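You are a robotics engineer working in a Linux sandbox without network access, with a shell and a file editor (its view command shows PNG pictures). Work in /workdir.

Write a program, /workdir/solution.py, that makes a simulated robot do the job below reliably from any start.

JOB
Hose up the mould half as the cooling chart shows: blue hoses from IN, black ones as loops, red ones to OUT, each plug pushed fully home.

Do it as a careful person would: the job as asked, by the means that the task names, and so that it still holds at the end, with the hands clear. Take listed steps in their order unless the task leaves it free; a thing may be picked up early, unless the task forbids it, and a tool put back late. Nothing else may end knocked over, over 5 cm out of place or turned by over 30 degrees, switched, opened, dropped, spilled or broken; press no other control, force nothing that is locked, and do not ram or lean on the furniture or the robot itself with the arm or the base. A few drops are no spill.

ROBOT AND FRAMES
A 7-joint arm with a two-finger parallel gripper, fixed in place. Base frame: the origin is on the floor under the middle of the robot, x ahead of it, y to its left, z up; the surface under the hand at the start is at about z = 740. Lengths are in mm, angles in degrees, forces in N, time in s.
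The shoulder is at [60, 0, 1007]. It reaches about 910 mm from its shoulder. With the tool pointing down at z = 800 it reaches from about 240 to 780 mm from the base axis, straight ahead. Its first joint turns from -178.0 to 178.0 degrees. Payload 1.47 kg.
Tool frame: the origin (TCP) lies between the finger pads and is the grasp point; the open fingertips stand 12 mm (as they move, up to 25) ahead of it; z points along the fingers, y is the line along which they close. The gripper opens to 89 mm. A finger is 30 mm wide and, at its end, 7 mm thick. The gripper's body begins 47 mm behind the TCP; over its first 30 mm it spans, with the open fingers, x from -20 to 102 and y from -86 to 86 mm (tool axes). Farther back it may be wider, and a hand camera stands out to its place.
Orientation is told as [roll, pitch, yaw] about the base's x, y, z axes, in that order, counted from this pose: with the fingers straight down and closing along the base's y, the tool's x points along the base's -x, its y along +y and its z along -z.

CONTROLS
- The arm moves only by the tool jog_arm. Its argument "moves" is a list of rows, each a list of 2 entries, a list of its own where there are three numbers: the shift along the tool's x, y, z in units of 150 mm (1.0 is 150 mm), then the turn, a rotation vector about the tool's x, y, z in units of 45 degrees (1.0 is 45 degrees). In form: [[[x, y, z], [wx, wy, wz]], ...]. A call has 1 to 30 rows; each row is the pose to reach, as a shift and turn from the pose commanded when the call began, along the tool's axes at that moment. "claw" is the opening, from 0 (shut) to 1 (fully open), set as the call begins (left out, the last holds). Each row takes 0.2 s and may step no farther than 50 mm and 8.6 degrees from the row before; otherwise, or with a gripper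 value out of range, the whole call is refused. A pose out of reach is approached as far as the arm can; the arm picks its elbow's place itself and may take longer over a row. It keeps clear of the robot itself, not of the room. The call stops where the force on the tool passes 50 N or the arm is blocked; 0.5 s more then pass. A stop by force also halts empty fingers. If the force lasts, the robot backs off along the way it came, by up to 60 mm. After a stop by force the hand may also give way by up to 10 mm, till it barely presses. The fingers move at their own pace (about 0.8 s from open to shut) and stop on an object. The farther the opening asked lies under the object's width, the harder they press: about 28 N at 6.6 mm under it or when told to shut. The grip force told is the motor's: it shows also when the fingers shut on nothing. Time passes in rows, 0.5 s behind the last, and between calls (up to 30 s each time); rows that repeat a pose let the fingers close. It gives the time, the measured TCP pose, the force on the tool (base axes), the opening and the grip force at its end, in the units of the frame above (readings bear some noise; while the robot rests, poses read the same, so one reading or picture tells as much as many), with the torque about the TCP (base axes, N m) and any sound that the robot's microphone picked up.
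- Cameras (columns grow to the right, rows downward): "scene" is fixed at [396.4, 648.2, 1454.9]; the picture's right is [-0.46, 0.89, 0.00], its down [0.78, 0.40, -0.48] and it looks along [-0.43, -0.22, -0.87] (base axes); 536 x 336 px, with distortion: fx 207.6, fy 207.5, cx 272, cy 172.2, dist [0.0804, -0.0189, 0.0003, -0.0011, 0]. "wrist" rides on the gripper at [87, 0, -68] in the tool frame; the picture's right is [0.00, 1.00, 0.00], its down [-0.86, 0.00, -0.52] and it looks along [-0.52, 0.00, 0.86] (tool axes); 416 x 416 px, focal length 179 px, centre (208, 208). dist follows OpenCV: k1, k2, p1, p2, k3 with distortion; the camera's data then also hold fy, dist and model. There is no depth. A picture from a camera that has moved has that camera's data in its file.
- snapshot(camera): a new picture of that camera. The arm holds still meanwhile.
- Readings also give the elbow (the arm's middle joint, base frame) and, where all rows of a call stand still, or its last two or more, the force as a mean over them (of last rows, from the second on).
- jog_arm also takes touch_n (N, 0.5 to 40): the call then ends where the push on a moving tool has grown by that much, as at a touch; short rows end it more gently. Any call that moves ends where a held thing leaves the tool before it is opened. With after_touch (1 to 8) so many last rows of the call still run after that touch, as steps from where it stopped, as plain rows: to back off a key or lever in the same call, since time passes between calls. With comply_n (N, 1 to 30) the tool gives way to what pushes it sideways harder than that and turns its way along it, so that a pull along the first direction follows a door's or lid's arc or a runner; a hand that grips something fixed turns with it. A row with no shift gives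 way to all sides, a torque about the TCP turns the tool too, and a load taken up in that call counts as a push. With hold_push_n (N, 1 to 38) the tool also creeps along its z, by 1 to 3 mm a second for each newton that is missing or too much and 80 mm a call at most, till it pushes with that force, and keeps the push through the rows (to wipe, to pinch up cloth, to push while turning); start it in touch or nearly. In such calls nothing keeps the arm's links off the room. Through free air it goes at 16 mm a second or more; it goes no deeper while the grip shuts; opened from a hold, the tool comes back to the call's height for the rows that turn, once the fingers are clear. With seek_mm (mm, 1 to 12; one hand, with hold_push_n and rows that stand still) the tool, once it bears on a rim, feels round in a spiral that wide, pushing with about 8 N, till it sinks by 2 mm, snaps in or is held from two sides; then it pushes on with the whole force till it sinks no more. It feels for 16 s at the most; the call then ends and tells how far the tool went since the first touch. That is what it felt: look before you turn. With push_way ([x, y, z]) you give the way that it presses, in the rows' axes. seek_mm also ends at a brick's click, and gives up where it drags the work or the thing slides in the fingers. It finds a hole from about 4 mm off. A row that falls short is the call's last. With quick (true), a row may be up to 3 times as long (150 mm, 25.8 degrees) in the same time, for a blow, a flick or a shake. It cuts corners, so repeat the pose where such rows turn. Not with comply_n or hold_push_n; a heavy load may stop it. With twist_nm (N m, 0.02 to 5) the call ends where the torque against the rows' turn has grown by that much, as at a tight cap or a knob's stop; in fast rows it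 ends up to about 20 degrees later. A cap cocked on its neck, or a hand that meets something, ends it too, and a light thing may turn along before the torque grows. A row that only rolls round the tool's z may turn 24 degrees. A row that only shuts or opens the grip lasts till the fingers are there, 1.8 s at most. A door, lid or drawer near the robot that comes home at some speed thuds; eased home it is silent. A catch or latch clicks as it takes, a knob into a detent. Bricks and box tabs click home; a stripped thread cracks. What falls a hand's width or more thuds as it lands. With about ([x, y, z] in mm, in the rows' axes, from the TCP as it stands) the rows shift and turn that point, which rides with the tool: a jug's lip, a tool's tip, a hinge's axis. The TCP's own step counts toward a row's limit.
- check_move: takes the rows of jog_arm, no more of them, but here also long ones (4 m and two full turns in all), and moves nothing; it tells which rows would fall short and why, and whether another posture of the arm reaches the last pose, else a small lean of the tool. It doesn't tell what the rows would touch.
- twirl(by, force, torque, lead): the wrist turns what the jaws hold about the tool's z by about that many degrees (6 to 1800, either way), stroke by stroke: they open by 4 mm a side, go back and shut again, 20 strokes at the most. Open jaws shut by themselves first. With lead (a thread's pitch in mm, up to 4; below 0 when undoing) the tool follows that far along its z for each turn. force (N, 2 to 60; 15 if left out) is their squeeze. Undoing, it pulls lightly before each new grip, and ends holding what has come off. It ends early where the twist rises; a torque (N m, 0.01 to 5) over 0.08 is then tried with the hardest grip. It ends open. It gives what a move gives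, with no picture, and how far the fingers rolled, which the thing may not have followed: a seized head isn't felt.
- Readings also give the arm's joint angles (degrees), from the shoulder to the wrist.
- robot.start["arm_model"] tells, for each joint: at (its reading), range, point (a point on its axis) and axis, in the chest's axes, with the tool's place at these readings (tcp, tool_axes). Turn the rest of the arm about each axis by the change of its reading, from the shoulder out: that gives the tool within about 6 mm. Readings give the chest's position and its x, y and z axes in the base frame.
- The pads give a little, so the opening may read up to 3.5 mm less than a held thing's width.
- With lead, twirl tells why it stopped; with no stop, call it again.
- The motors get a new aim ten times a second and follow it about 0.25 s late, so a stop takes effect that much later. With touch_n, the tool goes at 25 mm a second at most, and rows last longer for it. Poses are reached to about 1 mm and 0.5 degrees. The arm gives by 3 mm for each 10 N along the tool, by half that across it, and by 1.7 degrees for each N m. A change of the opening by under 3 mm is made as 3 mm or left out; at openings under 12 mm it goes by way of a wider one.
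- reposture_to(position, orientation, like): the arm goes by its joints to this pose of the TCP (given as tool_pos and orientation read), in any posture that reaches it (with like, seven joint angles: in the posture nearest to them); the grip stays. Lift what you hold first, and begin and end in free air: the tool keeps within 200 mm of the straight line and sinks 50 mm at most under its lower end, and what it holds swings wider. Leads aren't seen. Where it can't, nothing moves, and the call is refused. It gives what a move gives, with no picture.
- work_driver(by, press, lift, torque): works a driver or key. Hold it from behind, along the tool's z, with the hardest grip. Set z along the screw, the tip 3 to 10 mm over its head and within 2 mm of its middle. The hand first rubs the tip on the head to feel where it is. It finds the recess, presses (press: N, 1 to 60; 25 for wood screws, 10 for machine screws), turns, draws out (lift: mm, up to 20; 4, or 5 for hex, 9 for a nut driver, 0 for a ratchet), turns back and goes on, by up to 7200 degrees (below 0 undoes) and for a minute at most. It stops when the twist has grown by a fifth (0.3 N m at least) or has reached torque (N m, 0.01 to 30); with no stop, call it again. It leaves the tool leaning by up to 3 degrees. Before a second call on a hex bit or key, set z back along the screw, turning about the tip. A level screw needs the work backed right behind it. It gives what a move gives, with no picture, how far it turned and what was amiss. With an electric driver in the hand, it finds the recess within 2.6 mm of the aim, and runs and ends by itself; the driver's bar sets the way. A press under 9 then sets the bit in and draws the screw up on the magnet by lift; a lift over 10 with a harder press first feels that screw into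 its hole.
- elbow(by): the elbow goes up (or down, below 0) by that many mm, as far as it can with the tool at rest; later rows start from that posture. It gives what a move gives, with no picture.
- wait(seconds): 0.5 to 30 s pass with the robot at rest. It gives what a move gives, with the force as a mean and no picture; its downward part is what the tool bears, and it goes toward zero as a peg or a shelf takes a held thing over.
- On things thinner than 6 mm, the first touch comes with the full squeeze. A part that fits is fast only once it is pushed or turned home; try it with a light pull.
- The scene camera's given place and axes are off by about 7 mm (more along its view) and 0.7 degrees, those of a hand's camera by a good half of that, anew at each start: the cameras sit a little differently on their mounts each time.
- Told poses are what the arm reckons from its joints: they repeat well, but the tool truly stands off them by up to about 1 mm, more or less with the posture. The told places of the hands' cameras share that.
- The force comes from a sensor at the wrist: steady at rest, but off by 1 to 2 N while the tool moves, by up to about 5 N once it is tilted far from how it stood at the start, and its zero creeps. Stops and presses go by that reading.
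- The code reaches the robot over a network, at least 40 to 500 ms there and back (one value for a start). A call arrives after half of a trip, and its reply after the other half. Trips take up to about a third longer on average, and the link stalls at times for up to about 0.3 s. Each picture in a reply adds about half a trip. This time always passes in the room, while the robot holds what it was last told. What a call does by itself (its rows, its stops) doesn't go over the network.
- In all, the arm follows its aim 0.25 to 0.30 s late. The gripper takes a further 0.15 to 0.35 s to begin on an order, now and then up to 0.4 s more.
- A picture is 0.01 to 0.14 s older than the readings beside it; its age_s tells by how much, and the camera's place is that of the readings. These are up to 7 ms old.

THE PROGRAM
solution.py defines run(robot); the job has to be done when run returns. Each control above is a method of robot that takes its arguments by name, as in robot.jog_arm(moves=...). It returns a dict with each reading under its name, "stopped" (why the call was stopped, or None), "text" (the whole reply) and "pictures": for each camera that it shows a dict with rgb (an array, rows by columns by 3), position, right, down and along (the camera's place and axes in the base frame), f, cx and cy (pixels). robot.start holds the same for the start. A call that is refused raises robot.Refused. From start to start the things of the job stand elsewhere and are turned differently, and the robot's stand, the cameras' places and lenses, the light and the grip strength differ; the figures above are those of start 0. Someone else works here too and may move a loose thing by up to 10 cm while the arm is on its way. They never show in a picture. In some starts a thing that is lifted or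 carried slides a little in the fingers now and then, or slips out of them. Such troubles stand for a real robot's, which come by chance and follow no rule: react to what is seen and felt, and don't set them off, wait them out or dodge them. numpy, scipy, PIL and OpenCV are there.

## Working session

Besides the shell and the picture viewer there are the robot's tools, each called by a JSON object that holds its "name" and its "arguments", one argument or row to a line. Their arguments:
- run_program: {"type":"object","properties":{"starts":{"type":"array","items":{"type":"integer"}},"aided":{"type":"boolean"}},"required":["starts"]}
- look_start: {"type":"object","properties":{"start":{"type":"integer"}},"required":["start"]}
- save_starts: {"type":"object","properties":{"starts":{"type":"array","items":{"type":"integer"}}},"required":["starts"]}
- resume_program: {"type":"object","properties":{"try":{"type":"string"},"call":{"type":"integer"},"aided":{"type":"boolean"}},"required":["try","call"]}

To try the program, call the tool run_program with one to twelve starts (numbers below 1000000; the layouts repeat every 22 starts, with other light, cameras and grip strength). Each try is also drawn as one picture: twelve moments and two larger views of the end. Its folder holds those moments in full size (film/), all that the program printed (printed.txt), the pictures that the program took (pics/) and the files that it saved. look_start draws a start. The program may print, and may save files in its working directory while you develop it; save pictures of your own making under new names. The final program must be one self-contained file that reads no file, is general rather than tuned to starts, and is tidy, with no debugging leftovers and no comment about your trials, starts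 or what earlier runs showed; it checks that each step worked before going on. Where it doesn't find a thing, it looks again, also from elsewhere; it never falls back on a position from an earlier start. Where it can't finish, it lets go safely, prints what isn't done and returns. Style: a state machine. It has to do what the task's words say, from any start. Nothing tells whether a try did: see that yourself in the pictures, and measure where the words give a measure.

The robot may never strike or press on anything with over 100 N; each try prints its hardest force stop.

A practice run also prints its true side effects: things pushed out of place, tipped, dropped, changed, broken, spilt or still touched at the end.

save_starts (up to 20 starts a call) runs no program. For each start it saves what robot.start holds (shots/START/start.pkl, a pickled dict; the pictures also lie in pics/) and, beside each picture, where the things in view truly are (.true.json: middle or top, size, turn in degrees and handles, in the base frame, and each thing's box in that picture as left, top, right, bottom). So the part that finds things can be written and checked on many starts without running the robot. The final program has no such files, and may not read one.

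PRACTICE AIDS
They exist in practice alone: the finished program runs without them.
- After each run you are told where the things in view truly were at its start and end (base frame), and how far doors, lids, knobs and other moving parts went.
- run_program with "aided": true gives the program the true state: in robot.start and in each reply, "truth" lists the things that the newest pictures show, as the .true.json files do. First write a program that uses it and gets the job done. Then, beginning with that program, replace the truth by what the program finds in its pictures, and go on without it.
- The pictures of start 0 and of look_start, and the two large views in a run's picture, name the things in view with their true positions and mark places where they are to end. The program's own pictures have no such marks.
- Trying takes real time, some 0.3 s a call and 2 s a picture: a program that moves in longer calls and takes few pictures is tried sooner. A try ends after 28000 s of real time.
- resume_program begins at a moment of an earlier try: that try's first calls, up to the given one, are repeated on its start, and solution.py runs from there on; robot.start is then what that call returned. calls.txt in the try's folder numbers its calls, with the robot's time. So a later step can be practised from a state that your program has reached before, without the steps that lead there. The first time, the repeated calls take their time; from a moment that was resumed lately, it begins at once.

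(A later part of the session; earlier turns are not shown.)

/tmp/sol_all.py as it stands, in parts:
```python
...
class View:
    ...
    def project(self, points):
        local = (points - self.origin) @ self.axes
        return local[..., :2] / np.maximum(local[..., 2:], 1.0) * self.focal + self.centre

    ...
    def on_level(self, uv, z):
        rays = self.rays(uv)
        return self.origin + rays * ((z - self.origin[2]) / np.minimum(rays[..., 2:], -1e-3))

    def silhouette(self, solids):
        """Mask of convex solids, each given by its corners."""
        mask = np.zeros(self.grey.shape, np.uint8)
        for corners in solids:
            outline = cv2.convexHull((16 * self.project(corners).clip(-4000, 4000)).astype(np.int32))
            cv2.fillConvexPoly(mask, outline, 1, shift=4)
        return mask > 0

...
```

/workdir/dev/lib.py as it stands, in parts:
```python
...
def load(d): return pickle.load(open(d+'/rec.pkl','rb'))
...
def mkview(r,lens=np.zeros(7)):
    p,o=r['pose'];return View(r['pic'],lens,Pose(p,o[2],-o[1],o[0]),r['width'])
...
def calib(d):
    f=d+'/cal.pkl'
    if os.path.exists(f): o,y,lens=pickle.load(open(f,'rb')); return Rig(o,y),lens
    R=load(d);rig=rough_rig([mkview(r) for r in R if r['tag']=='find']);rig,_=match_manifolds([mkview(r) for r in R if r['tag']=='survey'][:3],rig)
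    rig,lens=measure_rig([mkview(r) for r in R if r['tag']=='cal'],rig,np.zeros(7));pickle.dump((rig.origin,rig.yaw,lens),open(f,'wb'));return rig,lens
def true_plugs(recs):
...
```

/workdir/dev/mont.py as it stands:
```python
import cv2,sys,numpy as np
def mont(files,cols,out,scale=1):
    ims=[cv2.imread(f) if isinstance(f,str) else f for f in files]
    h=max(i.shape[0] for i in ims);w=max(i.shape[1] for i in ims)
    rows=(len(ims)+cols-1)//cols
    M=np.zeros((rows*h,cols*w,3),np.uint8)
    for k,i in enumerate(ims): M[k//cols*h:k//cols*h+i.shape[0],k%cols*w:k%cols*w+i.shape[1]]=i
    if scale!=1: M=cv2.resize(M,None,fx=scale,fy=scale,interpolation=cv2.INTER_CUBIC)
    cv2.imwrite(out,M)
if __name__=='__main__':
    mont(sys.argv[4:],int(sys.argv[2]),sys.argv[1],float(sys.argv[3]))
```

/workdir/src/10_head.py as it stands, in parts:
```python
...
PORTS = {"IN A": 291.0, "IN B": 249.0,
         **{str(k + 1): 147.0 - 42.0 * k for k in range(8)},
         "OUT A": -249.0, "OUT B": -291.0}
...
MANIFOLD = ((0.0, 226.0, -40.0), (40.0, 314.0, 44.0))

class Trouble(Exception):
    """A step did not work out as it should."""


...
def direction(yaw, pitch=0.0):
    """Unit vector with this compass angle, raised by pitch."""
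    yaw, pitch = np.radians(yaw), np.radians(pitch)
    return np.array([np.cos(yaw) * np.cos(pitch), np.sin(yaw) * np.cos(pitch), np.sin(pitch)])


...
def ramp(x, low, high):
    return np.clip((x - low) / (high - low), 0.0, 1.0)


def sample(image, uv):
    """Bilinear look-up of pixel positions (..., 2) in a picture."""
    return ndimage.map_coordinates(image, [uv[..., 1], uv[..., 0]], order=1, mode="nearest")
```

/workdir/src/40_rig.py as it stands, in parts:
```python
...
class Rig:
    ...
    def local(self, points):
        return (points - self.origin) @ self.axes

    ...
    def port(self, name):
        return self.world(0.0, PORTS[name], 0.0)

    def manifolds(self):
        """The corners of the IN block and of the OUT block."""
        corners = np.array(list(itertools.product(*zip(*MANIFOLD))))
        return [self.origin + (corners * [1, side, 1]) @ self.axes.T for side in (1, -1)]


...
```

View /workdir/dev/a.png

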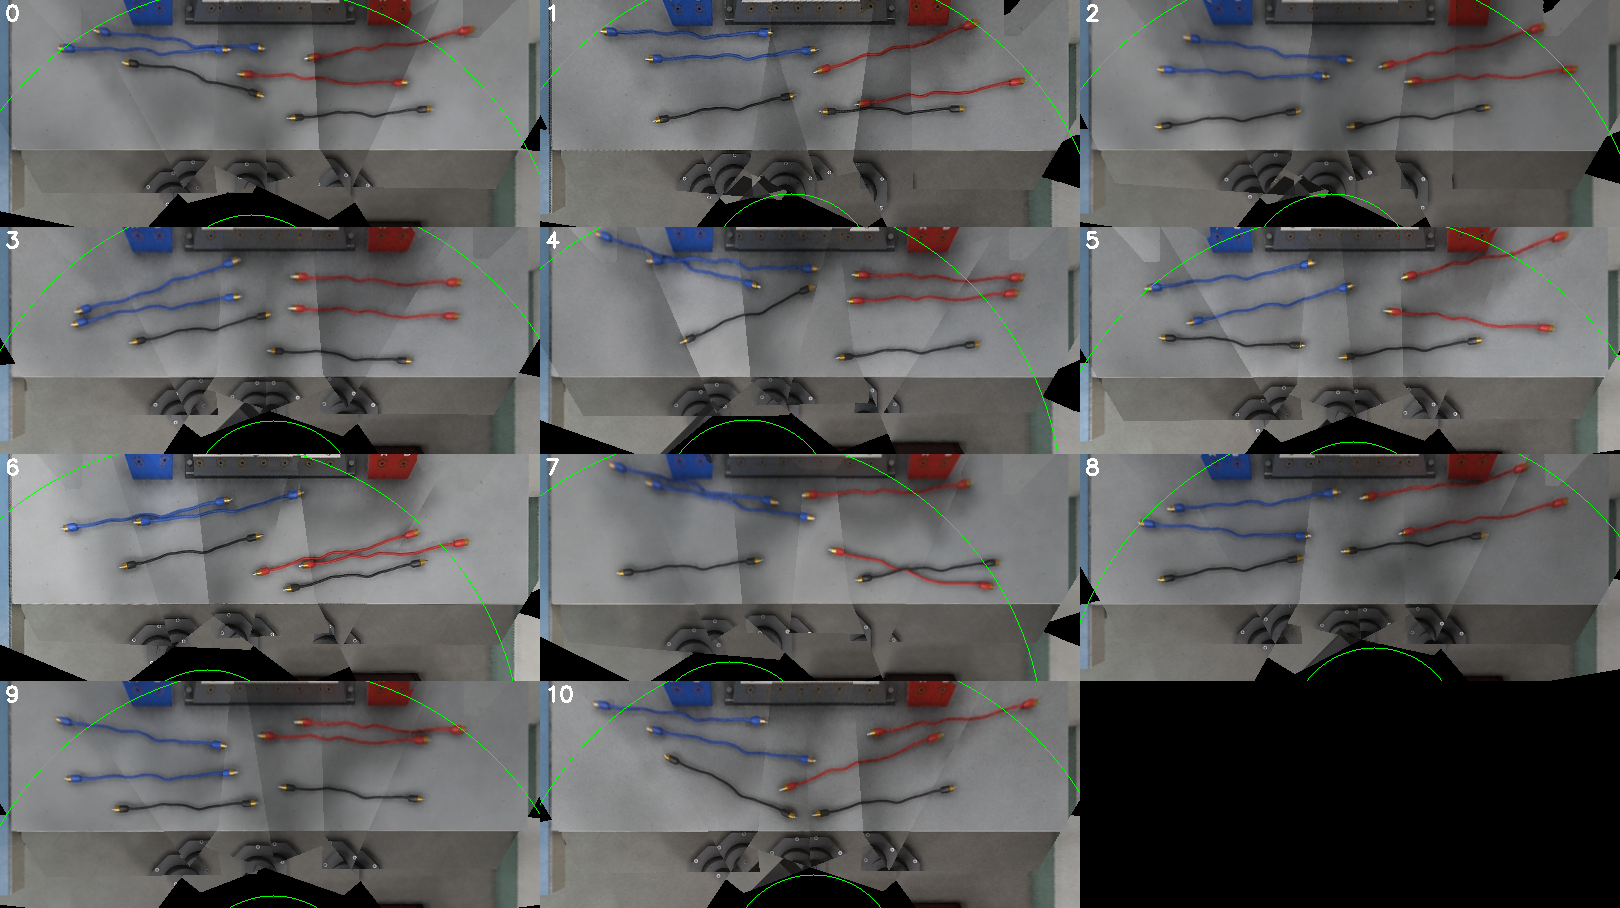

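```bash
cd /workdir
python3 - <<'E'
s=open('/workdir/src/10_head.py').read()
s=s.replace('''

class Trouble''','''MOULD = ((0.0, -178.0, -48.0), (150.0, 178.0, 44.0))
BASE_PLATE = ((-6.0, -200.0, -48.0), (156.0, 200.0, -35.0))
GUIDE_PINS = ((6.0, -178.0, 44.0), (150.0, 178.0, 90.0))

# The hoses.  A plug is measured along its axis from its middle, the pin being ahead.
HOSE_LENGTH = {"blue": 322.0, "black": 262.0, "red": 322.0}
HOSE_RADIUS = 3.5
PLUG_RADIUS = 8.5
PLUG_HALF = 20.0
PLUG_BODY = ((-20.0, 4.8), (-17.0, 7.2), (-13.0, 8.7), (1.0, 8.7))
PLUG_COLLAR = ((1.0, 7.7), (10.0, 7.7))


class Trouble''')
open('/workdir/src/10_head.py','w').write(s)
s=open('/workdir/src/40_rig.py').read()
s=s.replace('''    def manifolds(self):
        """The corners of the IN block and of the OUT block."""
        corners = np.array(list(itertools.product(*zip(*MANIFOLD))))
        return [self.origin + (corners * [1, side, 1]) @ self.axes.T for side in (1, -1)]
''','''    def corners(self, box, side=1):
        return self.origin + (np.array(list(itertools.product(*zip(*box)))) * [1, side, 1]) @ self.axes.T

    def manifolds(self):
        """The corners of the IN block and of the OUT block."""
        return [self.corners(MANIFOLD, side) for side in (1, -1)]
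''')
open('/workdir/src/40_rig.py','w').write(s)
E
cat > src/50_plugs.py <<'E'


# ---------------------------------------------------------------------------- plugs and hoses

class Sight:
    """A picture sorted into the colours of the hoses and the brass of their plugs.
    For each colour, `shade` tells how much a pixel has it and `known` whether the pixel
    can tell at all, which it cannot on the hand or on a like-coloured part of the rig."""

    def __init__(self, view, rig):
        self.view = view
        red, green, blue = np.moveaxis(view.rgb, 2, 0)
        self.shade = {"brass": ramp((green - blue) / (green + blue + 12.0), 0.07, 0.35),
                      "red": ramp((red - green) / (red + green + 12.0), 0.13, 0.44),
                      "blue": ramp((blue - red) / (blue + red + 12.0), 0.10, 0.46)}
        self.shade["red"] *= 1.0 - ramp(self.shade["brass"], 0.3, 0.9)
        size = int(np.clip(45.0 * view.focal / (view.origin[2] - rig.bench), 15, 75)) | 1
        ground = cv2.morphologyEx(cv2.GaussianBlur(view.grey, (0, 0), 1.0), cv2.MORPH_CLOSE,
                                  cv2.getStructuringElement(cv2.MORPH_ELLIPSE, (size, size)))
        coloured = ramp(sum(self.shade.values()), 0.0, 0.5)
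        self.shade["black"] = ramp(1.0 - view.grey / ground, 0.24, 0.54) * (1.0 - coloured)

        def beside(solids):
            mask = view.silhouette(solids).astype(np.uint8)
            return (cv2.dilate(mask, np.ones((5, 5), np.uint8)) == 0) & (view.clearance > 2.0)

        blocks = rig.manifolds()
        rings = [rig.corners(((-2.0, at - 12.0, -12.0), (0.0, at + 12.0, 12.0))) for at in PORTS.values()]
        self.known = {"brass": beside(rings), "blue": beside(blocks[:1]), "red": beside(blocks[1:]),
                      "black": beside(blocks + [rig.corners(MOULD), rig.corners(BASE_PLATE)])}
        self.known = {name: mask.astype(np.float32) for name, mask in self.known.items()}

    def look_up(self, colour, points):
        """The shade at points in space, and whether it is known there."""
        uv = self.view.project(points)
        ahead = (points - self.view.origin) @ self.view.axes[:, 2] > 15.0
        return sample(self.shade[colour], uv), (sample(self.known[colour], uv) > 0.9) & ahead


def evidence(sights, colour, points):
    """The mean shade of points over the pictures that show them, and how many do."""
    shade, known = map(np.array, zip(*(sight.look_up(colour, points) for sight in sights)))
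    count = known.sum(axis=0)
    return (shade * known).sum(axis=0) / np.maximum(count, 1), count


class Plug:
    def __init__(self, colour, centre, yaw, pitch=0.0, quality=0.0):
        self.colour, self.centre = colour, np.array(centre, float)
        self.yaw, self.pitch, self.quality = float(yaw), float(pitch), quality
        self.axis = direction(yaw, pitch)

    def at(self, along):
        return self.centre + np.multiply.outer(along, self.axis)

    def varied(self, x):
        return Plug(self.colour, self.centre + x[:3], self.yaw + x[3], self.pitch + x[4], self.quality)

    def rings(self, profile):
        side = direction(self.yaw + 90.0)
        angles = np.linspace(0.0, 2 * np.pi, 16, endpoint=False)[:, None]
        circle = np.cos(angles) * side + np.sin(angles) * np.cross(self.axis, side)
        return np.concatenate([self.at(along) + radius * circle for along, radius in profile])


class PlugPatch:
    """The part of one picture round a plug, for comparing with drawings of it."""

    FINE = 4

    def __init__(self, sight, plug):
        self.view = sight.view
        uv = self.view.project(plug.rings(((-27.0, 14.0), (17.0, 14.0))))
        limit = np.array(self.view.grey.shape[::-1])
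        self.low = np.clip(np.floor(uv.min(axis=0)) - 2, 0, limit - 4).astype(int)
        high = np.clip(np.ceil(uv.max(axis=0)) + 2, self.low + 4, limit).astype(int)
        self.size = high - self.low
        window = (slice(self.low[1], high[1]), slice(self.low[0], high[0]))
        self.shade = np.stack([cv2.GaussianBlur(sight.shade[c][window], (0, 0), 0.6)
                               for c in (plug.colour, "brass")])
        self.weight = np.stack([sight.known[c][window] for c in (plug.colour, "brass")])
        others = sum(sight.shade[c][window] for c in ("blue", "red") if c != plug.colour)
        self.weight *= 1.0 - ramp(others, 0.2, 0.7)

    def draw(self, plug):
        stub = ((-26.0, HOSE_RADIUS), (-20.0, HOSE_RADIUS))
        layers = [(stub, (255, 0)), (PLUG_BODY, (255, 0)), (PLUG_COLLAR, (0, 255))]
        if (self.view.origin - plug.centre) @ plug.axis < PLUG_COLLAR[0][0]:
            layers.reverse()
        canvas = np.zeros((self.size[1] * self.FINE, self.size[0] * self.FINE, 2), np.uint8)
        for profile, paint in layers:
            uv = (self.view.project(plug.rings(profile)) - self.low + 0.5) * self.FINE - 0.5
            outline = cv2.convexHull((16 * uv.clip(-8000, 8000)).astype(np.int32))
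            cv2.fillConvexPoly(canvas, outline, paint, shift=4)
        small = cv2.resize(canvas, tuple(map(int, self.size)), interpolation=cv2.INTER_AREA)
        return np.moveaxis(cv2.GaussianBlur(small.astype(np.float32) / 255.0, (0, 0), 0.9), 2, 0)

    def errors(self, plug):
        return (self.weight * (self.draw(plug) - self.shade)).ravel()

    def cover(self, plug):
        """For body and collar: the area drawn in plain sight, and how much of it is seen."""
        drawn = self.draw(plug) * self.weight
        return drawn.sum(axis=(1, 2)), np.minimum(drawn, self.shade).sum(axis=(1, 2))


def fit_plug(sights, plug, doubt=(30.0, 30.0, 6.0, 60.0, 15.0), frame=np.eye(3)):
    """Move a plug till its drawing matches the pictures.  The doubt tells how far it may
    stray along the axes of frame, in yaw and in pitch."""
    start, x, doubt = plug, np.zeros(5), np.array(doubt)

    def placed(x):
        return start.varied(np.concatenate([frame @ x[:3], x[3:]]))

    for _ in range(2):
        patches = [PlugPatch(sight, placed(x)) for sight in sights
                   if sight.look_up("brass", placed(x).at([-8.0, 0.0, 6.0]))[1].any()]
        if not patches:
            return Plug(plug.colour, plug.centre, plug.yaw, plug.pitch)

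        def errors(x):
            return np.concatenate([p.errors(placed(x)) for p in patches] + [1.5 * x / doubt])

        now = errors(x)
        for _ in range(6):
            nudges = np.diag([0.6, 0.6, 0.6, 2.5, 2.5])
            slope = np.column_stack([(errors(x + d) - errors(x - d)) / (2 * d.sum()) for d in nudges])
            step = -np.linalg.solve(slope.T @ slope, slope.T @ now)
            trials = [(errors(x + share * step), share) for share in (2.0, 1.0, 0.4)]
            then, share = min(trials, key=lambda trial: trial[0] @ trial[0])
            if then @ then >= now @ now:
                break
            x, now = x + share * step, then
    plug = placed(x)
    drawn, seen = np.sum([p.cover(plug) for p in patches], axis=0)
    plug.quality = float(np.min(seen / (drawn + 4.0)))
    return plug


def brass_spots(sights, rig):
    """Where the pictures agree on a patch of brass over the bench."""
    heights = rig.bench + np.arange(PLUG_RADIUS, 100.0, 2.0)
    spots = []
    for sight in sights:
        mask = (sight.shade["brass"] * sight.known["brass"] > 0.6).astype(np.uint8)
        _, _, stats, middles = cv2.connectedComponentsWithStats(mask)
        for area, uv in zip(stats[1:, cv2.CC_STAT_AREA], middles[1:]):
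            points = np.array([sight.view.on_level(uv, z) for z in heights])
            shade, count = evidence(sights, "brass", points)
            score = ndimage.gaussian_filter1d(shade, 1.5) * (1.0 - 0.5 / np.maximum(count, 1))
            best = np.argmax(score - 0.002 * (heights - heights[0]))
            ahead, left, _ = rig.local(points[best])
            on_bench = -420.0 < ahead < (0.0 if abs(left) < 320.0 else 160.0) and abs(left) < 650.0
            if area >= 5 and on_bench and shade[best] > 0.4:
                spots.append((score[best], points[best]))
    kept = []
    for _, point in sorted(spots, key=lambda spot: -spot[0]):
        if all(np.linalg.norm(point - other) > 10.0 for other in kept):
            kept.append(point)
    return kept


def plug_at_brass(sights, spot):
    """The plug whose collar is this patch of brass."""
    angles = list(itertools.product(np.arange(0.0, 360.0, 10.0), (0.0, -20.0, 20.0, -45.0)))
    axes = np.array([direction(*pair) for pair in angles])
    sides = np.array([direction(yaw + 90.0) for yaw, _ in angles])
    pattern = np.array([(-back, side) for back in (9, 13, 17, 21) for side in (-5.5, 0, 5.5)]
                       + [(-back, 0) for back in (25, 29, 33)])
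    points = spot + pattern[:, :1] * axes[:, None] + pattern[:, 1:] * sides[:, None]
    guesses = []
    for colour in HOSE_LENGTH:
        shade, count = evidence(sights, colour, points)
        score = np.where(count > 0, shade, 0.45).mean(axis=1) - 0.1 * np.abs(axes[:, 2])
        best = int(score.argmax())
        guesses.append((score[best], Plug(colour, spot - 6.0 * axes[best], *angles[best])))
    score, guess = max(guesses, key=lambda pair: pair[0])
    return fit_plug(sights, guess) if score > 0.35 else guess


def find_plugs(sights, rig):
    """All plugs that are not in a port."""
    plugs = []
    found = [plug_at_brass(sights, spot) for spot in brass_spots(sights, rig)]
    for plug in sorted(found, key=lambda plug: -plug.quality):
        in_port = min(np.linalg.norm(plug.at(10.0) - rig.port(name)) for name in PORTS) < 14.0
        if plug.quality > 0.5 and not in_port and all(
                np.linalg.norm(plug.at(3.0) - other.at(3.0)) > 12.0 for other in plugs):
            plugs.append(plug)
    return plugs
E
cat > dev/t_plugs.py <<'E'
import sys,time; sys.path.insert(0,'/workdir/dev')
from lib import *
E=[]
for d in sys.argv[1:]:
    R=load(d);rig,lens=calib(d);S=[r for r in R if r['tag']=='survey']
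    t=time.time();sg=[Sight(mkview(r,lens),rig) for r in S];t1=time.time();P=find_plugs(sg,rig);T=true_plugs(R);out=[]
    for n,c,y,tl in T:
        p=min(P,key=lambda p:np.linalg.norm(p.centre-c));e=p.centre-c
        dy=(p.yaw-y-90+90)%180-90
        if np.linalg.norm(e)>10 or p.colour!=n: out.append(('MISS',n,rig.local(c).round()));continue
        E.append([e@p.axis,e@direction(p.yaw+90),e[2],dy,p.pitch,p.quality,n=='black'])
        if np.linalg.norm(e)>3 or abs(dy)>5 or abs(p.pitch)>7: out.append((n,rig.local(c).round(),np.round(E[-1],1)))
    print(d,len(P),len(T),round(t1-t,2),round(time.time()-t1,2),round(min(p.quality for p in P),2),out)
E=np.array(E)
for k in (0,1): m=E[:,6]==k;print(E[m].mean(0).round(2),E[m].std(0).round(2))
E
python3 dev/t_plugs.py runs/010_start{0,1,2,3,4,5,6,7,8,9,10}
```

```text
runs/010_start0 8 10 0.44 1.33 0.52 [('MISS', 'blue', array([-15., 385., -40.])), ('blue', array([-52.,  28., -40.]), array([-1.5, -0.2,  0.4, 24.1, -6.9,  0.5,  0. ])), ('MISS', 'blue', array([-53., 467., -40.])), ('MISS', 'blue', array([-55., 107., -40.])), ('black', array([-192., -356.,  -40.]), array([ 0.3,  0.7, -2.2, -8.6,  6.7,  0.6,  1. ])), ('red', array([-111.,   57.,  -40.]), array([-2.4, -0.1,  0.2, -3.4, -9.7,  0.7,  0. ])), ('red', array([-131., -302.,  -40.]), array([-0.9,  0.5, -0.2,  6.1, -3.9,  0.7,  0. ]))]
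runs/010_start1 11 12 0.45 1.47 0.51 [('blue', array([-58.,  -1., -40.]), array([ -1.3,  -0.3,   0.3, -10.8,  -6.5,   0.6,   0. ])), ('blue', array([-17., 102., -40.]), array([ -1. ,  -0.6,   0.4,  -6.5, -10.4,   0.7,   0. ])), ('black', array([-162.,   49.,  -40.]), array([-0.2, -0.6,  0.7, -7. ,  3.8,  0.7,  1. ])), ('black', array([-190., -339.,  -40.]), array([ 0.8, -0. , -1.3, -9.9, 11.8,  0.7,  1. ])), ('MISS', 'blue', array([-14., 461., -40.]))]
runs/010_start2 8 10 0.35 1.15 0.54 [('MISS', 'blue', array([-30., 363., -40.])), ('MISS', 'blue', array([-78.,   6., -40.])), ('MISS', 'blue', array([-101.,  422.,  -40.])), ('MISS', 'blue', array([-115.,   64.,  -40.])), ('black', array([-196.,  130.,  -40.]), array([-1.4, -0.5,  0.5, -5. , -5.2,  0.7,  1. ])), ('black', array([-188., -308.,  -40.]), array([-0.8,  0.9, -2.7, -9.7,  8.5,  0.5,  1. ])), ('red', array([-127., -146.,  -40.]), array([-0.8,  0.4,  0.2, -3.2, -8. ,  0.7,  0. ])), ('red', array([-101., -504.,  -40.]), array([-1.2,  0.5, -0.9,  9.3, -9.6,  0.6,  0. ]))]
runs/010_start3 8 10 0.36 1.4 0.6 [('MISS', 'blue', array([-163.,  437.,  -40.])), ('MISS', 'blue', array([-103.,   82.,  -40.])), ('MISS', 'blue', array([-132.,  429.,  -40.])), ('MISS', 'blue', array([-23.,  85., -40.])), ('black', array([-247., -312.,  -40.]), array([-1.5,  0. , -0.5, -8.2,  0.1,  0.6,  1. ])), ('red', array([-145., -420.,  -40.]), array([-1.4,  0.5, -1.6,  7.7, -9.6,  0.6,  0. ]))]
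runs/010_start4 8 10 0.36 1.21 0.54 [('MISS', 'blue', array([ 37., 472., -39.])), ('MISS', 'blue', array([-73., 130., -39.])), ('MISS', 'blue', array([-19., 356., -39.])), ('MISS', 'blue', array([-36.,  -2., -39.])), ('black', array([-83.,   7., -39.]), array([-0.8, -0.7, -0.2, -9.9,  7.2,  0.5,  1. ])), ('black', array([-210., -374.,  -39.]), array([-0.1, -0.1, -3.2, -6.9,  1.6,  0.5,  1. ])), ('red', array([ -50., -118.,  -39.]), array([ -1.7,   1.8,   1.2,  -4.7, -10.6,   0.7,   0. ])), ('red', array([ -58., -477.,  -39.]), array([ -1.2,   0.2,  -2.1,  12.8, -10.3,   0.6,   0. ]))]
runs/010_start5 8 10 0.36 1.4 0.51 [('MISS', 'blue', array([-81., 452., -39.])), ('blue', array([-26.,  97., -39.]), array([ -1.8,  -1.4,   1.2,  -7.2, -10.8,   0.5,   0. ])), ('MISS', 'blue', array([-156.,  357.,  -39.])), ('blue', array([-78.,   6., -39.]), array([ -2.1,  -0.8,   0.9,  -8.3, -10.9,   0.6,   0. ])), ('MISS', 'black', array([-194.,  420.,  -39.])), ('black', array([-210.,  121.,  -39.]), array([-0.9, -1.4,  0.6, -5.5, -5.4,  0.7,  1. ])), ('black', array([-201., -290.,  -39.]), array([-0.7, -0.2, -0.6, -8.8,  5.3,  0.6,  1. ])), ('red', array([-173., -452.,  -39.]), array([-1.2,  0.1, -1. ,  6.5, -6.2,  0.7,  0. ]))]
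runs/010_start6 10 11 0.34 1.46 0.56 [('MISS', 'blue', array([-97., 293., -40.])), ('blue', array([-35., -61., -40.]), array([-1.3,  1.2, -0.3,  5. , -7.2,  0.6,  0. ])), ('MISS', 'blue', array([-111.,  459.,  -40.])), ('blue', array([-51., 105., -40.]), array([ -1.1,   0.9,   1.2, -43.4,  -6.8,   0.6,   0. ])), ('black', array([-132.,   34.,  -40.]), array([-1.3,  0.2,  1.2, -6.9,  2.8,  0.7,  1. ])), ('black', array([-191., -343.,  -40.]), array([-0.1,  0.7, -0.3, -7.8, 12.5,  0.6,  1. ])), ('red', array([-196.,  -85.,  -40.]), array([-1.6, -1.9,  2. ,  2.6, -5. ,  0.8,  0. ]))]
runs/010_start7 7 12 0.35 1.16 0.52 [('MISS', 'blue', array([ 27., 441., -40.])), ('MISS', 'blue', array([-52.,  90., -40.])), ('MISS', 'blue', array([-12., 358., -40.])), ('MISS', 'blue', array([-88.,   6., -40.])), ('black', array([-213.,  424.,  -40.]), array([-0.4, -1.1, -0.5,  5.4,  9.1,  0.5,  1. ])), ('black', array([-185.,  126.,  -40.]), array([-1.5,  0.1,  0.4, -5. , -3.6,  0.6,  1. ])), ('black', array([-227., -123.,  -40.]), array([ -2.3,  -1.4,   0.5,   9.5, -11.4,   0.7,   1. ])), ('red', array([-164.,  -59.,  -40.]), array([-1. ,  0.3, -0. , -5.1, -2.9,  0.6,  0. ])), ('red', array([-38.,   2., -40.]), array([ -2.9,  -1.3,   1.1,  -9.2, -16.3,   0.7,   0. ])), ('MISS', 'black', array([-191., -420.,  -40.])), ('red', array([-244., -408.,  -40.]), array([ -0.7,   0.9,  -1.7,   0.6, -10.5,   0.6,   0. ])), ('red', array([ -13., -356.,  -40.]), array([ -2.9,   0.9,   1.5,  14.4, -11.7,   0.6,   0. ]))]
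runs/010_start8 10 10 0.36 1.11 0.51 [('MISS', 'blue', array([-67., 398., -41.])), ('blue', array([-32.,  40., -41.]), array([ -2.2,   1.6,   0.2, -11.3,  -5.7,   0.5,   0. ])), ('MISS', 'blue', array([-102.,  465.,  -41.])), ('blue', array([-129.,  106.,  -41.]), array([ -3.3,   0.2,   1.3, -12.8,  -9.1,   0.5,   0. ])), ('black', array([-180.,  124.,  -41.]), array([-3. ,  0.1, -0.1, -4.5, -8. ,  0.7,  1. ])), ('black', array([-130., -297.,  -41.]), array([-0. ,  1.8, -0.7, -9.8,  6.4,  0.6,  1. ])), ('red', array([-121., -130.,  -41.]), array([-1.3, -2. , -0.5, -1.9, -7.5,  0.7,  0. ])), ('red', array([ -54., -483.,  -41.]), array([-1.1,  0.6,  0.6,  8.2, -7.6,  0.6,  0. ]))]
runs/010_start9 9 11 0.34 1.27 0.5 [('MISS', 'blue', array([-89., 117., -39.])), ('MISS', 'blue', array([-166.,  452.,  -39.])), ('blue', array([-152.,   92.,  -39.]), array([ -1.4,  -0.5,   1. , -12.8, -10.7,   0.5,   0. ])), ('black', array([-220.,   45.,  -39.]), array([-1.6, -0.3,  1.1, -6.2, -3.3,  0.6,  1. ])), ('black', array([-210., -336.,  -39.]), array([-1. , -0.1, -1.6, -6.6, -2.4,  0.6,  1. ])), ('red', array([ -54., -433.,  -39.]), array([-1.4, -0.2, -0.9, 10.4, -9.5,  0.6,  0. ])), ('red', array([-68.,   9., -39.]), array([ -3.2,  -0.8,   0.2,  -8. , -11.2,   0.7,   0. ])), ('MISS', 'blue', array([-34., 473., -39.]))]
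runs/010_start10 7 12 0.34 1.49 0.59 [('MISS', 'blue', array([-34., 117., -40.])), ('MISS', 'blue', array([-122.,    2.,  -40.])), ('black', array([-188., -320.,  -40.]), array([-1.1,  0.3, -1.7, -8.4,  8.3,  0.6,  1. ])), ('red', array([   5., -506.,  -40.]), array([ -4.5,   0.6,   0.4,  11.4, -10.7,   0.6,   0. ])), ('red', array([ -70., -290.,  -40.]), array([-2.6,  0.6, -0.1,  5.5, -2.9,  0.7,  0. ])), ('MISS', 'blue', array([  2., 475., -40.])), ('MISS', 'blue', array([-54., 356., -40.])), ('MISS', 'black', array([-119.,  318.,  -40.])), ('black', array([-246.,   47.,  -40.]), array([-1.4,  0.1, -0. , -8.4,  2.5,  0.7,  1. ]))]
[-1.51  0.13  0.24 -0.4  -6.67  0.64  0.  ] [ 0.95  0.85  0.91 10.37  4.23  0.09  0.  ]
[-1.07 -0.05 -0.23 -2.39  1.35  0.63  1.  ] [0.86 0.64 1.05 5.3  5.28 0.06 0.  ]
```

```bash
cd /workdir && ls -la . src dev && wc -l src/*.py && cat src/10_head.py src/20_arm.py
```

```text
.:
total 60
drwxr-xr-x  8 agent agent  4096 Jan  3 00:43 .
drwxr-xr-x 22 root  root   4096 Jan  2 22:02 ..
drwxr-xr-x  2 agent agent  4096 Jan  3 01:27 dev
drwxr-xr-x  2 agent agent  4096 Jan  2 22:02 pics
drwxr-xr-x 21 agent agent  4096 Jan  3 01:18 runs
drwxr-xr-x 24 agent agent  4096 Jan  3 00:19 shots
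-rw-r--r--  1 agent agent 21989 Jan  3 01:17 solution.py
drwxr-xr-x  2 agent agent  4096 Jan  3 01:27 src
drwxr-xr-x  3 agent agent  4096 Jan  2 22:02 start0

dev:
total 7276
drwxr-xr-x 2 agent agent    4096 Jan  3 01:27 .
drwxr-xr-x 8 agent agent    4096 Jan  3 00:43 ..
-rw-r--r-- 1 agent agent 1716453 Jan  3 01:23 a.png
-rw-r--r-- 1 agent agent  577719 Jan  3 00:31 b.png
-rw-r--r-- 1 agent agent     660 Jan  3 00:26 ba0.pkl
-rw-r--r-- 1 agent agent    3338 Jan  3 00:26 ba0.py
-rw-r--r-- 1 agent agent    1716 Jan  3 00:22 base.py
-rw-r--r-- 1 agent agent    2153 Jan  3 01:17 collect_main.py
-rw-r--r-- 1 agent agent    1937 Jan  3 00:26 kin.py
-rw-r--r-- 1 agent agent    1753 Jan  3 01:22 lib.py
-rw-r--r-- 1 agent agent     571 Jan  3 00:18 mont.py
-rw-r--r-- 1 agent agent     305 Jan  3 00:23 pk.py
-rw-r--r-- 1 agent agent 2662296 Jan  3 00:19 s.png
-rw-r--r-- 1 agent agent     917 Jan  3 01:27 t_plugs.py
-rw-r--r-- 1 agent agent 2441215 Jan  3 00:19 w.png

src:
total 48
drwxr-xr-x 2 agent agent 4096 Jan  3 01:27 .
drwxr-xr-x 8 agent agent 4096 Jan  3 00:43 ..
-rw-r--r-- 1 agent agent 2164 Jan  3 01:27 10_head.py
-rw-r--r-- 1 agent agent 6528 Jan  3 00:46 20_arm.py
-rw-r--r-- 1 agent agent 1213 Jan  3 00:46 25_hand.py
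-rw-r--r-- 1 agent agent 2463 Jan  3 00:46 30_view.py
-rw-r--r-- 1 agent agent 7995 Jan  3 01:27 40_rig.py
-rw-r--r-- 1 agent agent 9670 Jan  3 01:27 50_plugs.py
   69 src/10_head.py
  149 src/20_arm.py
   22 src/25_hand.py
   53 src/30_view.py
  180 src/40_rig.py
  190 src/50_plugs.py
  663 total
"""Hose up a mould half as its cooling chart shows.

Lengths are in mm, angles in degrees, forces in N.  The mould and its two manifolds
are called the rig.  Rig coordinates are (into the port face, to the left, up), from
the middle of the row of ports.
"""
import itertools

import cv2
import numpy as np
from scipy import ndimage
from scipy.optimize import least_squares
from scipy.spatial.transform import Rotation

UP = np.array([0.0, 0.0, 1.0])
SHOULDER = np.array([60.0, 0.0, 1007.0])
NOMINAL_BENCH = 740.0
FULL_OPENING = 89.0

# The rig: where each port lies along the face, and how high things stand.
PORTS = {"IN A": 291.0, "IN B": 249.0,
         **{str(k + 1): 147.0 - 42.0 * k for k in range(8)},
         "OUT A": -249.0, "OUT B": -291.0}
PORT_HEIGHT = 48.0
MANIFOLD_SPAN = 540.0
MANIFOLD = ((0.0, 226.0, -40.0), (40.0, 314.0, 44.0))
MOULD = ((0.0, -178.0, -48.0), (150.0, 178.0, 44.0))
BASE_PLATE = ((-6.0, -200.0, -48.0), (156.0, 200.0, -35.0))
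GUIDE_PINS = ((6.0, -178.0, 44.0), (150.0, 178.0, 90.0))

# The hoses.  A plug is measured along its axis from its middle, the pin being ahead.
HOSE_LENGTH = {"blue": 322.0, "black": 262.0, "red": 322.0}
HOSE_RADIUS = 3.5
PLUG_RADIUS = 8.5
PLUG_HALF = 20.0
PLUG_BODY = ((-20.0, 4.8), (-17.0, 7.2), (-13.0, 8.7), (1.0, 8.7))
PLUG_COLLAR = ((1.0, 7.7), (10.0, 7.7))


class Trouble(Exception):
    """A step did not work out as it should."""


def unit(v):
    v = np.asarray(v, float)
    return v / np.maximum(np.linalg.norm(v, axis=-1, keepdims=True), 1e-9)


def wrap(angle):
    return (angle + 180.0) % 360.0 - 180.0


def direction(yaw, pitch=0.0):
    """Unit vector with this compass angle, raised by pitch."""
    yaw, pitch = np.radians(yaw), np.radians(pitch)
    return np.array([np.cos(yaw) * np.cos(pitch), np.sin(yaw) * np.cos(pitch), np.sin(pitch)])


def compass(v):
    return float(np.degrees(np.arctan2(v[1], v[0])))


def ramp(x, low, high):
    return np.clip((x - low) / (high - low), 0.0, 1.0)


def sample(image, uv):
    """Bilinear look-up of pixel positions (..., 2) in a picture."""
    return ndimage.map_coordinates(image, [uv[..., 1], uv[..., 0]], order=1, mode="nearest")


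# ---------------------------------------------------------------------------- the arm

class Pose:
    """A tool pose.  The hand faces along yaw with its camera behind it; pitch raises
    that direction and roll turns the hand about it.  The yaw is not wrapped, so it
    also tells on which side of its travel the wrist stands."""

    FLIP = np.diag([-1.0, 1.0, -1.0])

    def __init__(self, position, yaw, pitch=0.0, roll=0.0):
        self.position = np.array(position, float)
        self.yaw, self.pitch, self.roll = float(yaw), float(pitch), float(roll)

    @property
    def angles(self):
        return [self.roll, -self.pitch, wrap(self.yaw)]

    @property
    def axes(self):
        return Rotation.from_euler("xyz", self.angles, degrees=True).as_matrix() @ self.FLIP

    def shifted(self, by):
        return Pose(self.position + by, self.yaw, self.pitch, self.roll)

    def at_height(self, z):
        return self.shifted(UP * (z - self.position[2]))

    def toward(self, other, share, swing=False):
        """The pose part way to another: in a line, or swinging round the shoulder."""
        position = self.position + share * (other.position - self.position)
        if swing:
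            a, b = self.position - SHOULDER, other.position - SHOULDER
            radius = (1 - share) * np.hypot(*a[:2]) + share * np.hypot(*b[:2])
            bearing = compass(a) + share * wrap(compass(b) - compass(a))
            position[:2] = (SHOULDER + radius * direction(bearing))[:2]
        mine = np.array([self.yaw, self.pitch, self.roll])
        return Pose(position, *(mine + share * ([other.yaw, other.pitch, other.roll] - mine)))


def wrist_angle(position, yaw):
    """What the last joint reads for a hand pointing down, with the elbow upright."""
    return compass(position - SHOULDER) + 180.0 - yaw


def yaw_within_travel(position, yaw, wrist=0.0):
    """The same direction, unwrapped so that the wrist stands nearest to this angle."""
    return yaw + 360.0 * round((wrist_angle(position, yaw) - wrist) / 360.0)


class Arm:
    """Moves the tool between poses and keeps track of the pose that is commanded."""

    def __init__(self, robot):
        self.robot = robot
        self.reading = robot.start
        self.aim = self.pose
        self.heard = ""

    @property
    def pose(self):
        roll, pitch, yaw = self.reading["orientation"]
        position = np.array(self.reading["tool_pos"], float)
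        yaw = yaw_within_travel(position, yaw, self.reading["joint angles"][6])
        return Pose(position, yaw, -pitch, roll)

    @property
    def width(self):
        return self.reading["width"]

    @property
    def force(self):
        return np.array(self.reading.get("mean force", self.reading["wrist_force"]), float)

    def rows_through(self, waypoints, step, turn, swing):
        poses, last = [], self.aim
        for goal in waypoints:
            trace = [last.toward(goal, s, swing).position for s in np.linspace(0, 1, 9)]
            length = np.linalg.norm(np.diff(trace, axis=0), axis=1).sum()
            angle = np.linalg.norm([goal.yaw - last.yaw, abs(goal.pitch - last.pitch)
                                    + abs(goal.roll - last.roll)])
            count = int(np.ceil(max(length / step, angle / turn, 1e-3)))
            poses += [last.toward(goal, (k + 1) / count, swing) for k in range(count)]
            last = goal
        return poses

    def move(self, *waypoints, step=42.0, turn=7.5, swing=False, opening=None, rest=0, **guard):
        """Go through the waypoints.  Returns why the move was stopped, or None."""
        poses = self.rows_through(waypoints, step, turn, swing)
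        poses += poses[-1:] * rest
        if opening is not None:
            guard["claw"] = float(np.clip(opening / FULL_OPENING, 0.0, 1.0))
        self.heard = ""
        while poses:
            count = 22 if len(poses) > 22 else len(poses)
            batch, poses = poses[:count], poses[count:]
            axes = self.aim.axes
            rows = [[(axes.T @ (p.position - self.aim.position) / 150.0).tolist(),
                     (Rotation.from_matrix(axes.T @ p.axes).as_rotvec(degrees=True) / 45.0).tolist()]
                    for p in batch]
            self.reading = self.robot.jog_arm(moves=rows, **guard)
            self.heard += str(self.reading.get("heard", ""))
            self.aim = batch[-1]
            if self.reading["stopped"]:
                self.aim = self.pose
                return self.reading["stopped"]
        return None

    def miss(self, goal):
        """How far the tool stands off a pose, in mm and in degrees."""
        pose = self.pose
        angle = Rotation.from_matrix(pose.axes.T @ goal.axes).magnitude()
        return np.linalg.norm(pose.position - goal.position), np.degrees(angle)

    def travel(self, *waypoints, **how):
        """A move through free air, which has to arrive."""
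        stopped = self.move(*waypoints, **how)
        distance, angle = self.miss(waypoints[-1])
        if not stopped and (distance > 2.0 or angle > 1.2) and np.linalg.norm(self.force) < 6.0:
            self.move(self.aim, rest=2)
            self.aim = self.pose
            stopped = self.move(waypoints[-1], step=20.0, rest=1)
            distance, angle = self.miss(waypoints[-1])
        if stopped or distance > 4.0 or angle > 2.5:
            self.aim = self.pose
            raise Trouble(f"the arm fell short of its aim ({stopped or 'not reached'})")

    def grip(self, opening):
        self.move(self.aim, opening=opening, rest=2)

    def reposture(self, goal, swivel=0.0):
        """Go to a pose by the joints, with the elbow upright or swung out by swivel."""
        offset = goal.position - SHOULDER
        stretch = np.hypot(offset[0], offset[1]) - 400.0
        like = [compass(offset) - 0.7 * swivel, 0.16 * stretch, swivel, 120.0 - 0.16 * stretch,
                -0.6 * swivel, 60.0, np.clip(wrist_angle(goal.position, goal.yaw), -170, 170)]
        try:
            self.reading = self.robot.reposture_to(position=goal.position.tolist(),
                                                   orientation=goal.angles,
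                                                   like=[float(a) for a in like])
        except self.robot.Refused:
            return False
        self.aim = self.pose
        return not self.reading["stopped"]

    def photograph(self, lens):
        picture = self.robot.snapshot(camera="wrist")["pictures"]["wrist"]
        return View(picture, lens, self.pose, self.width)
```

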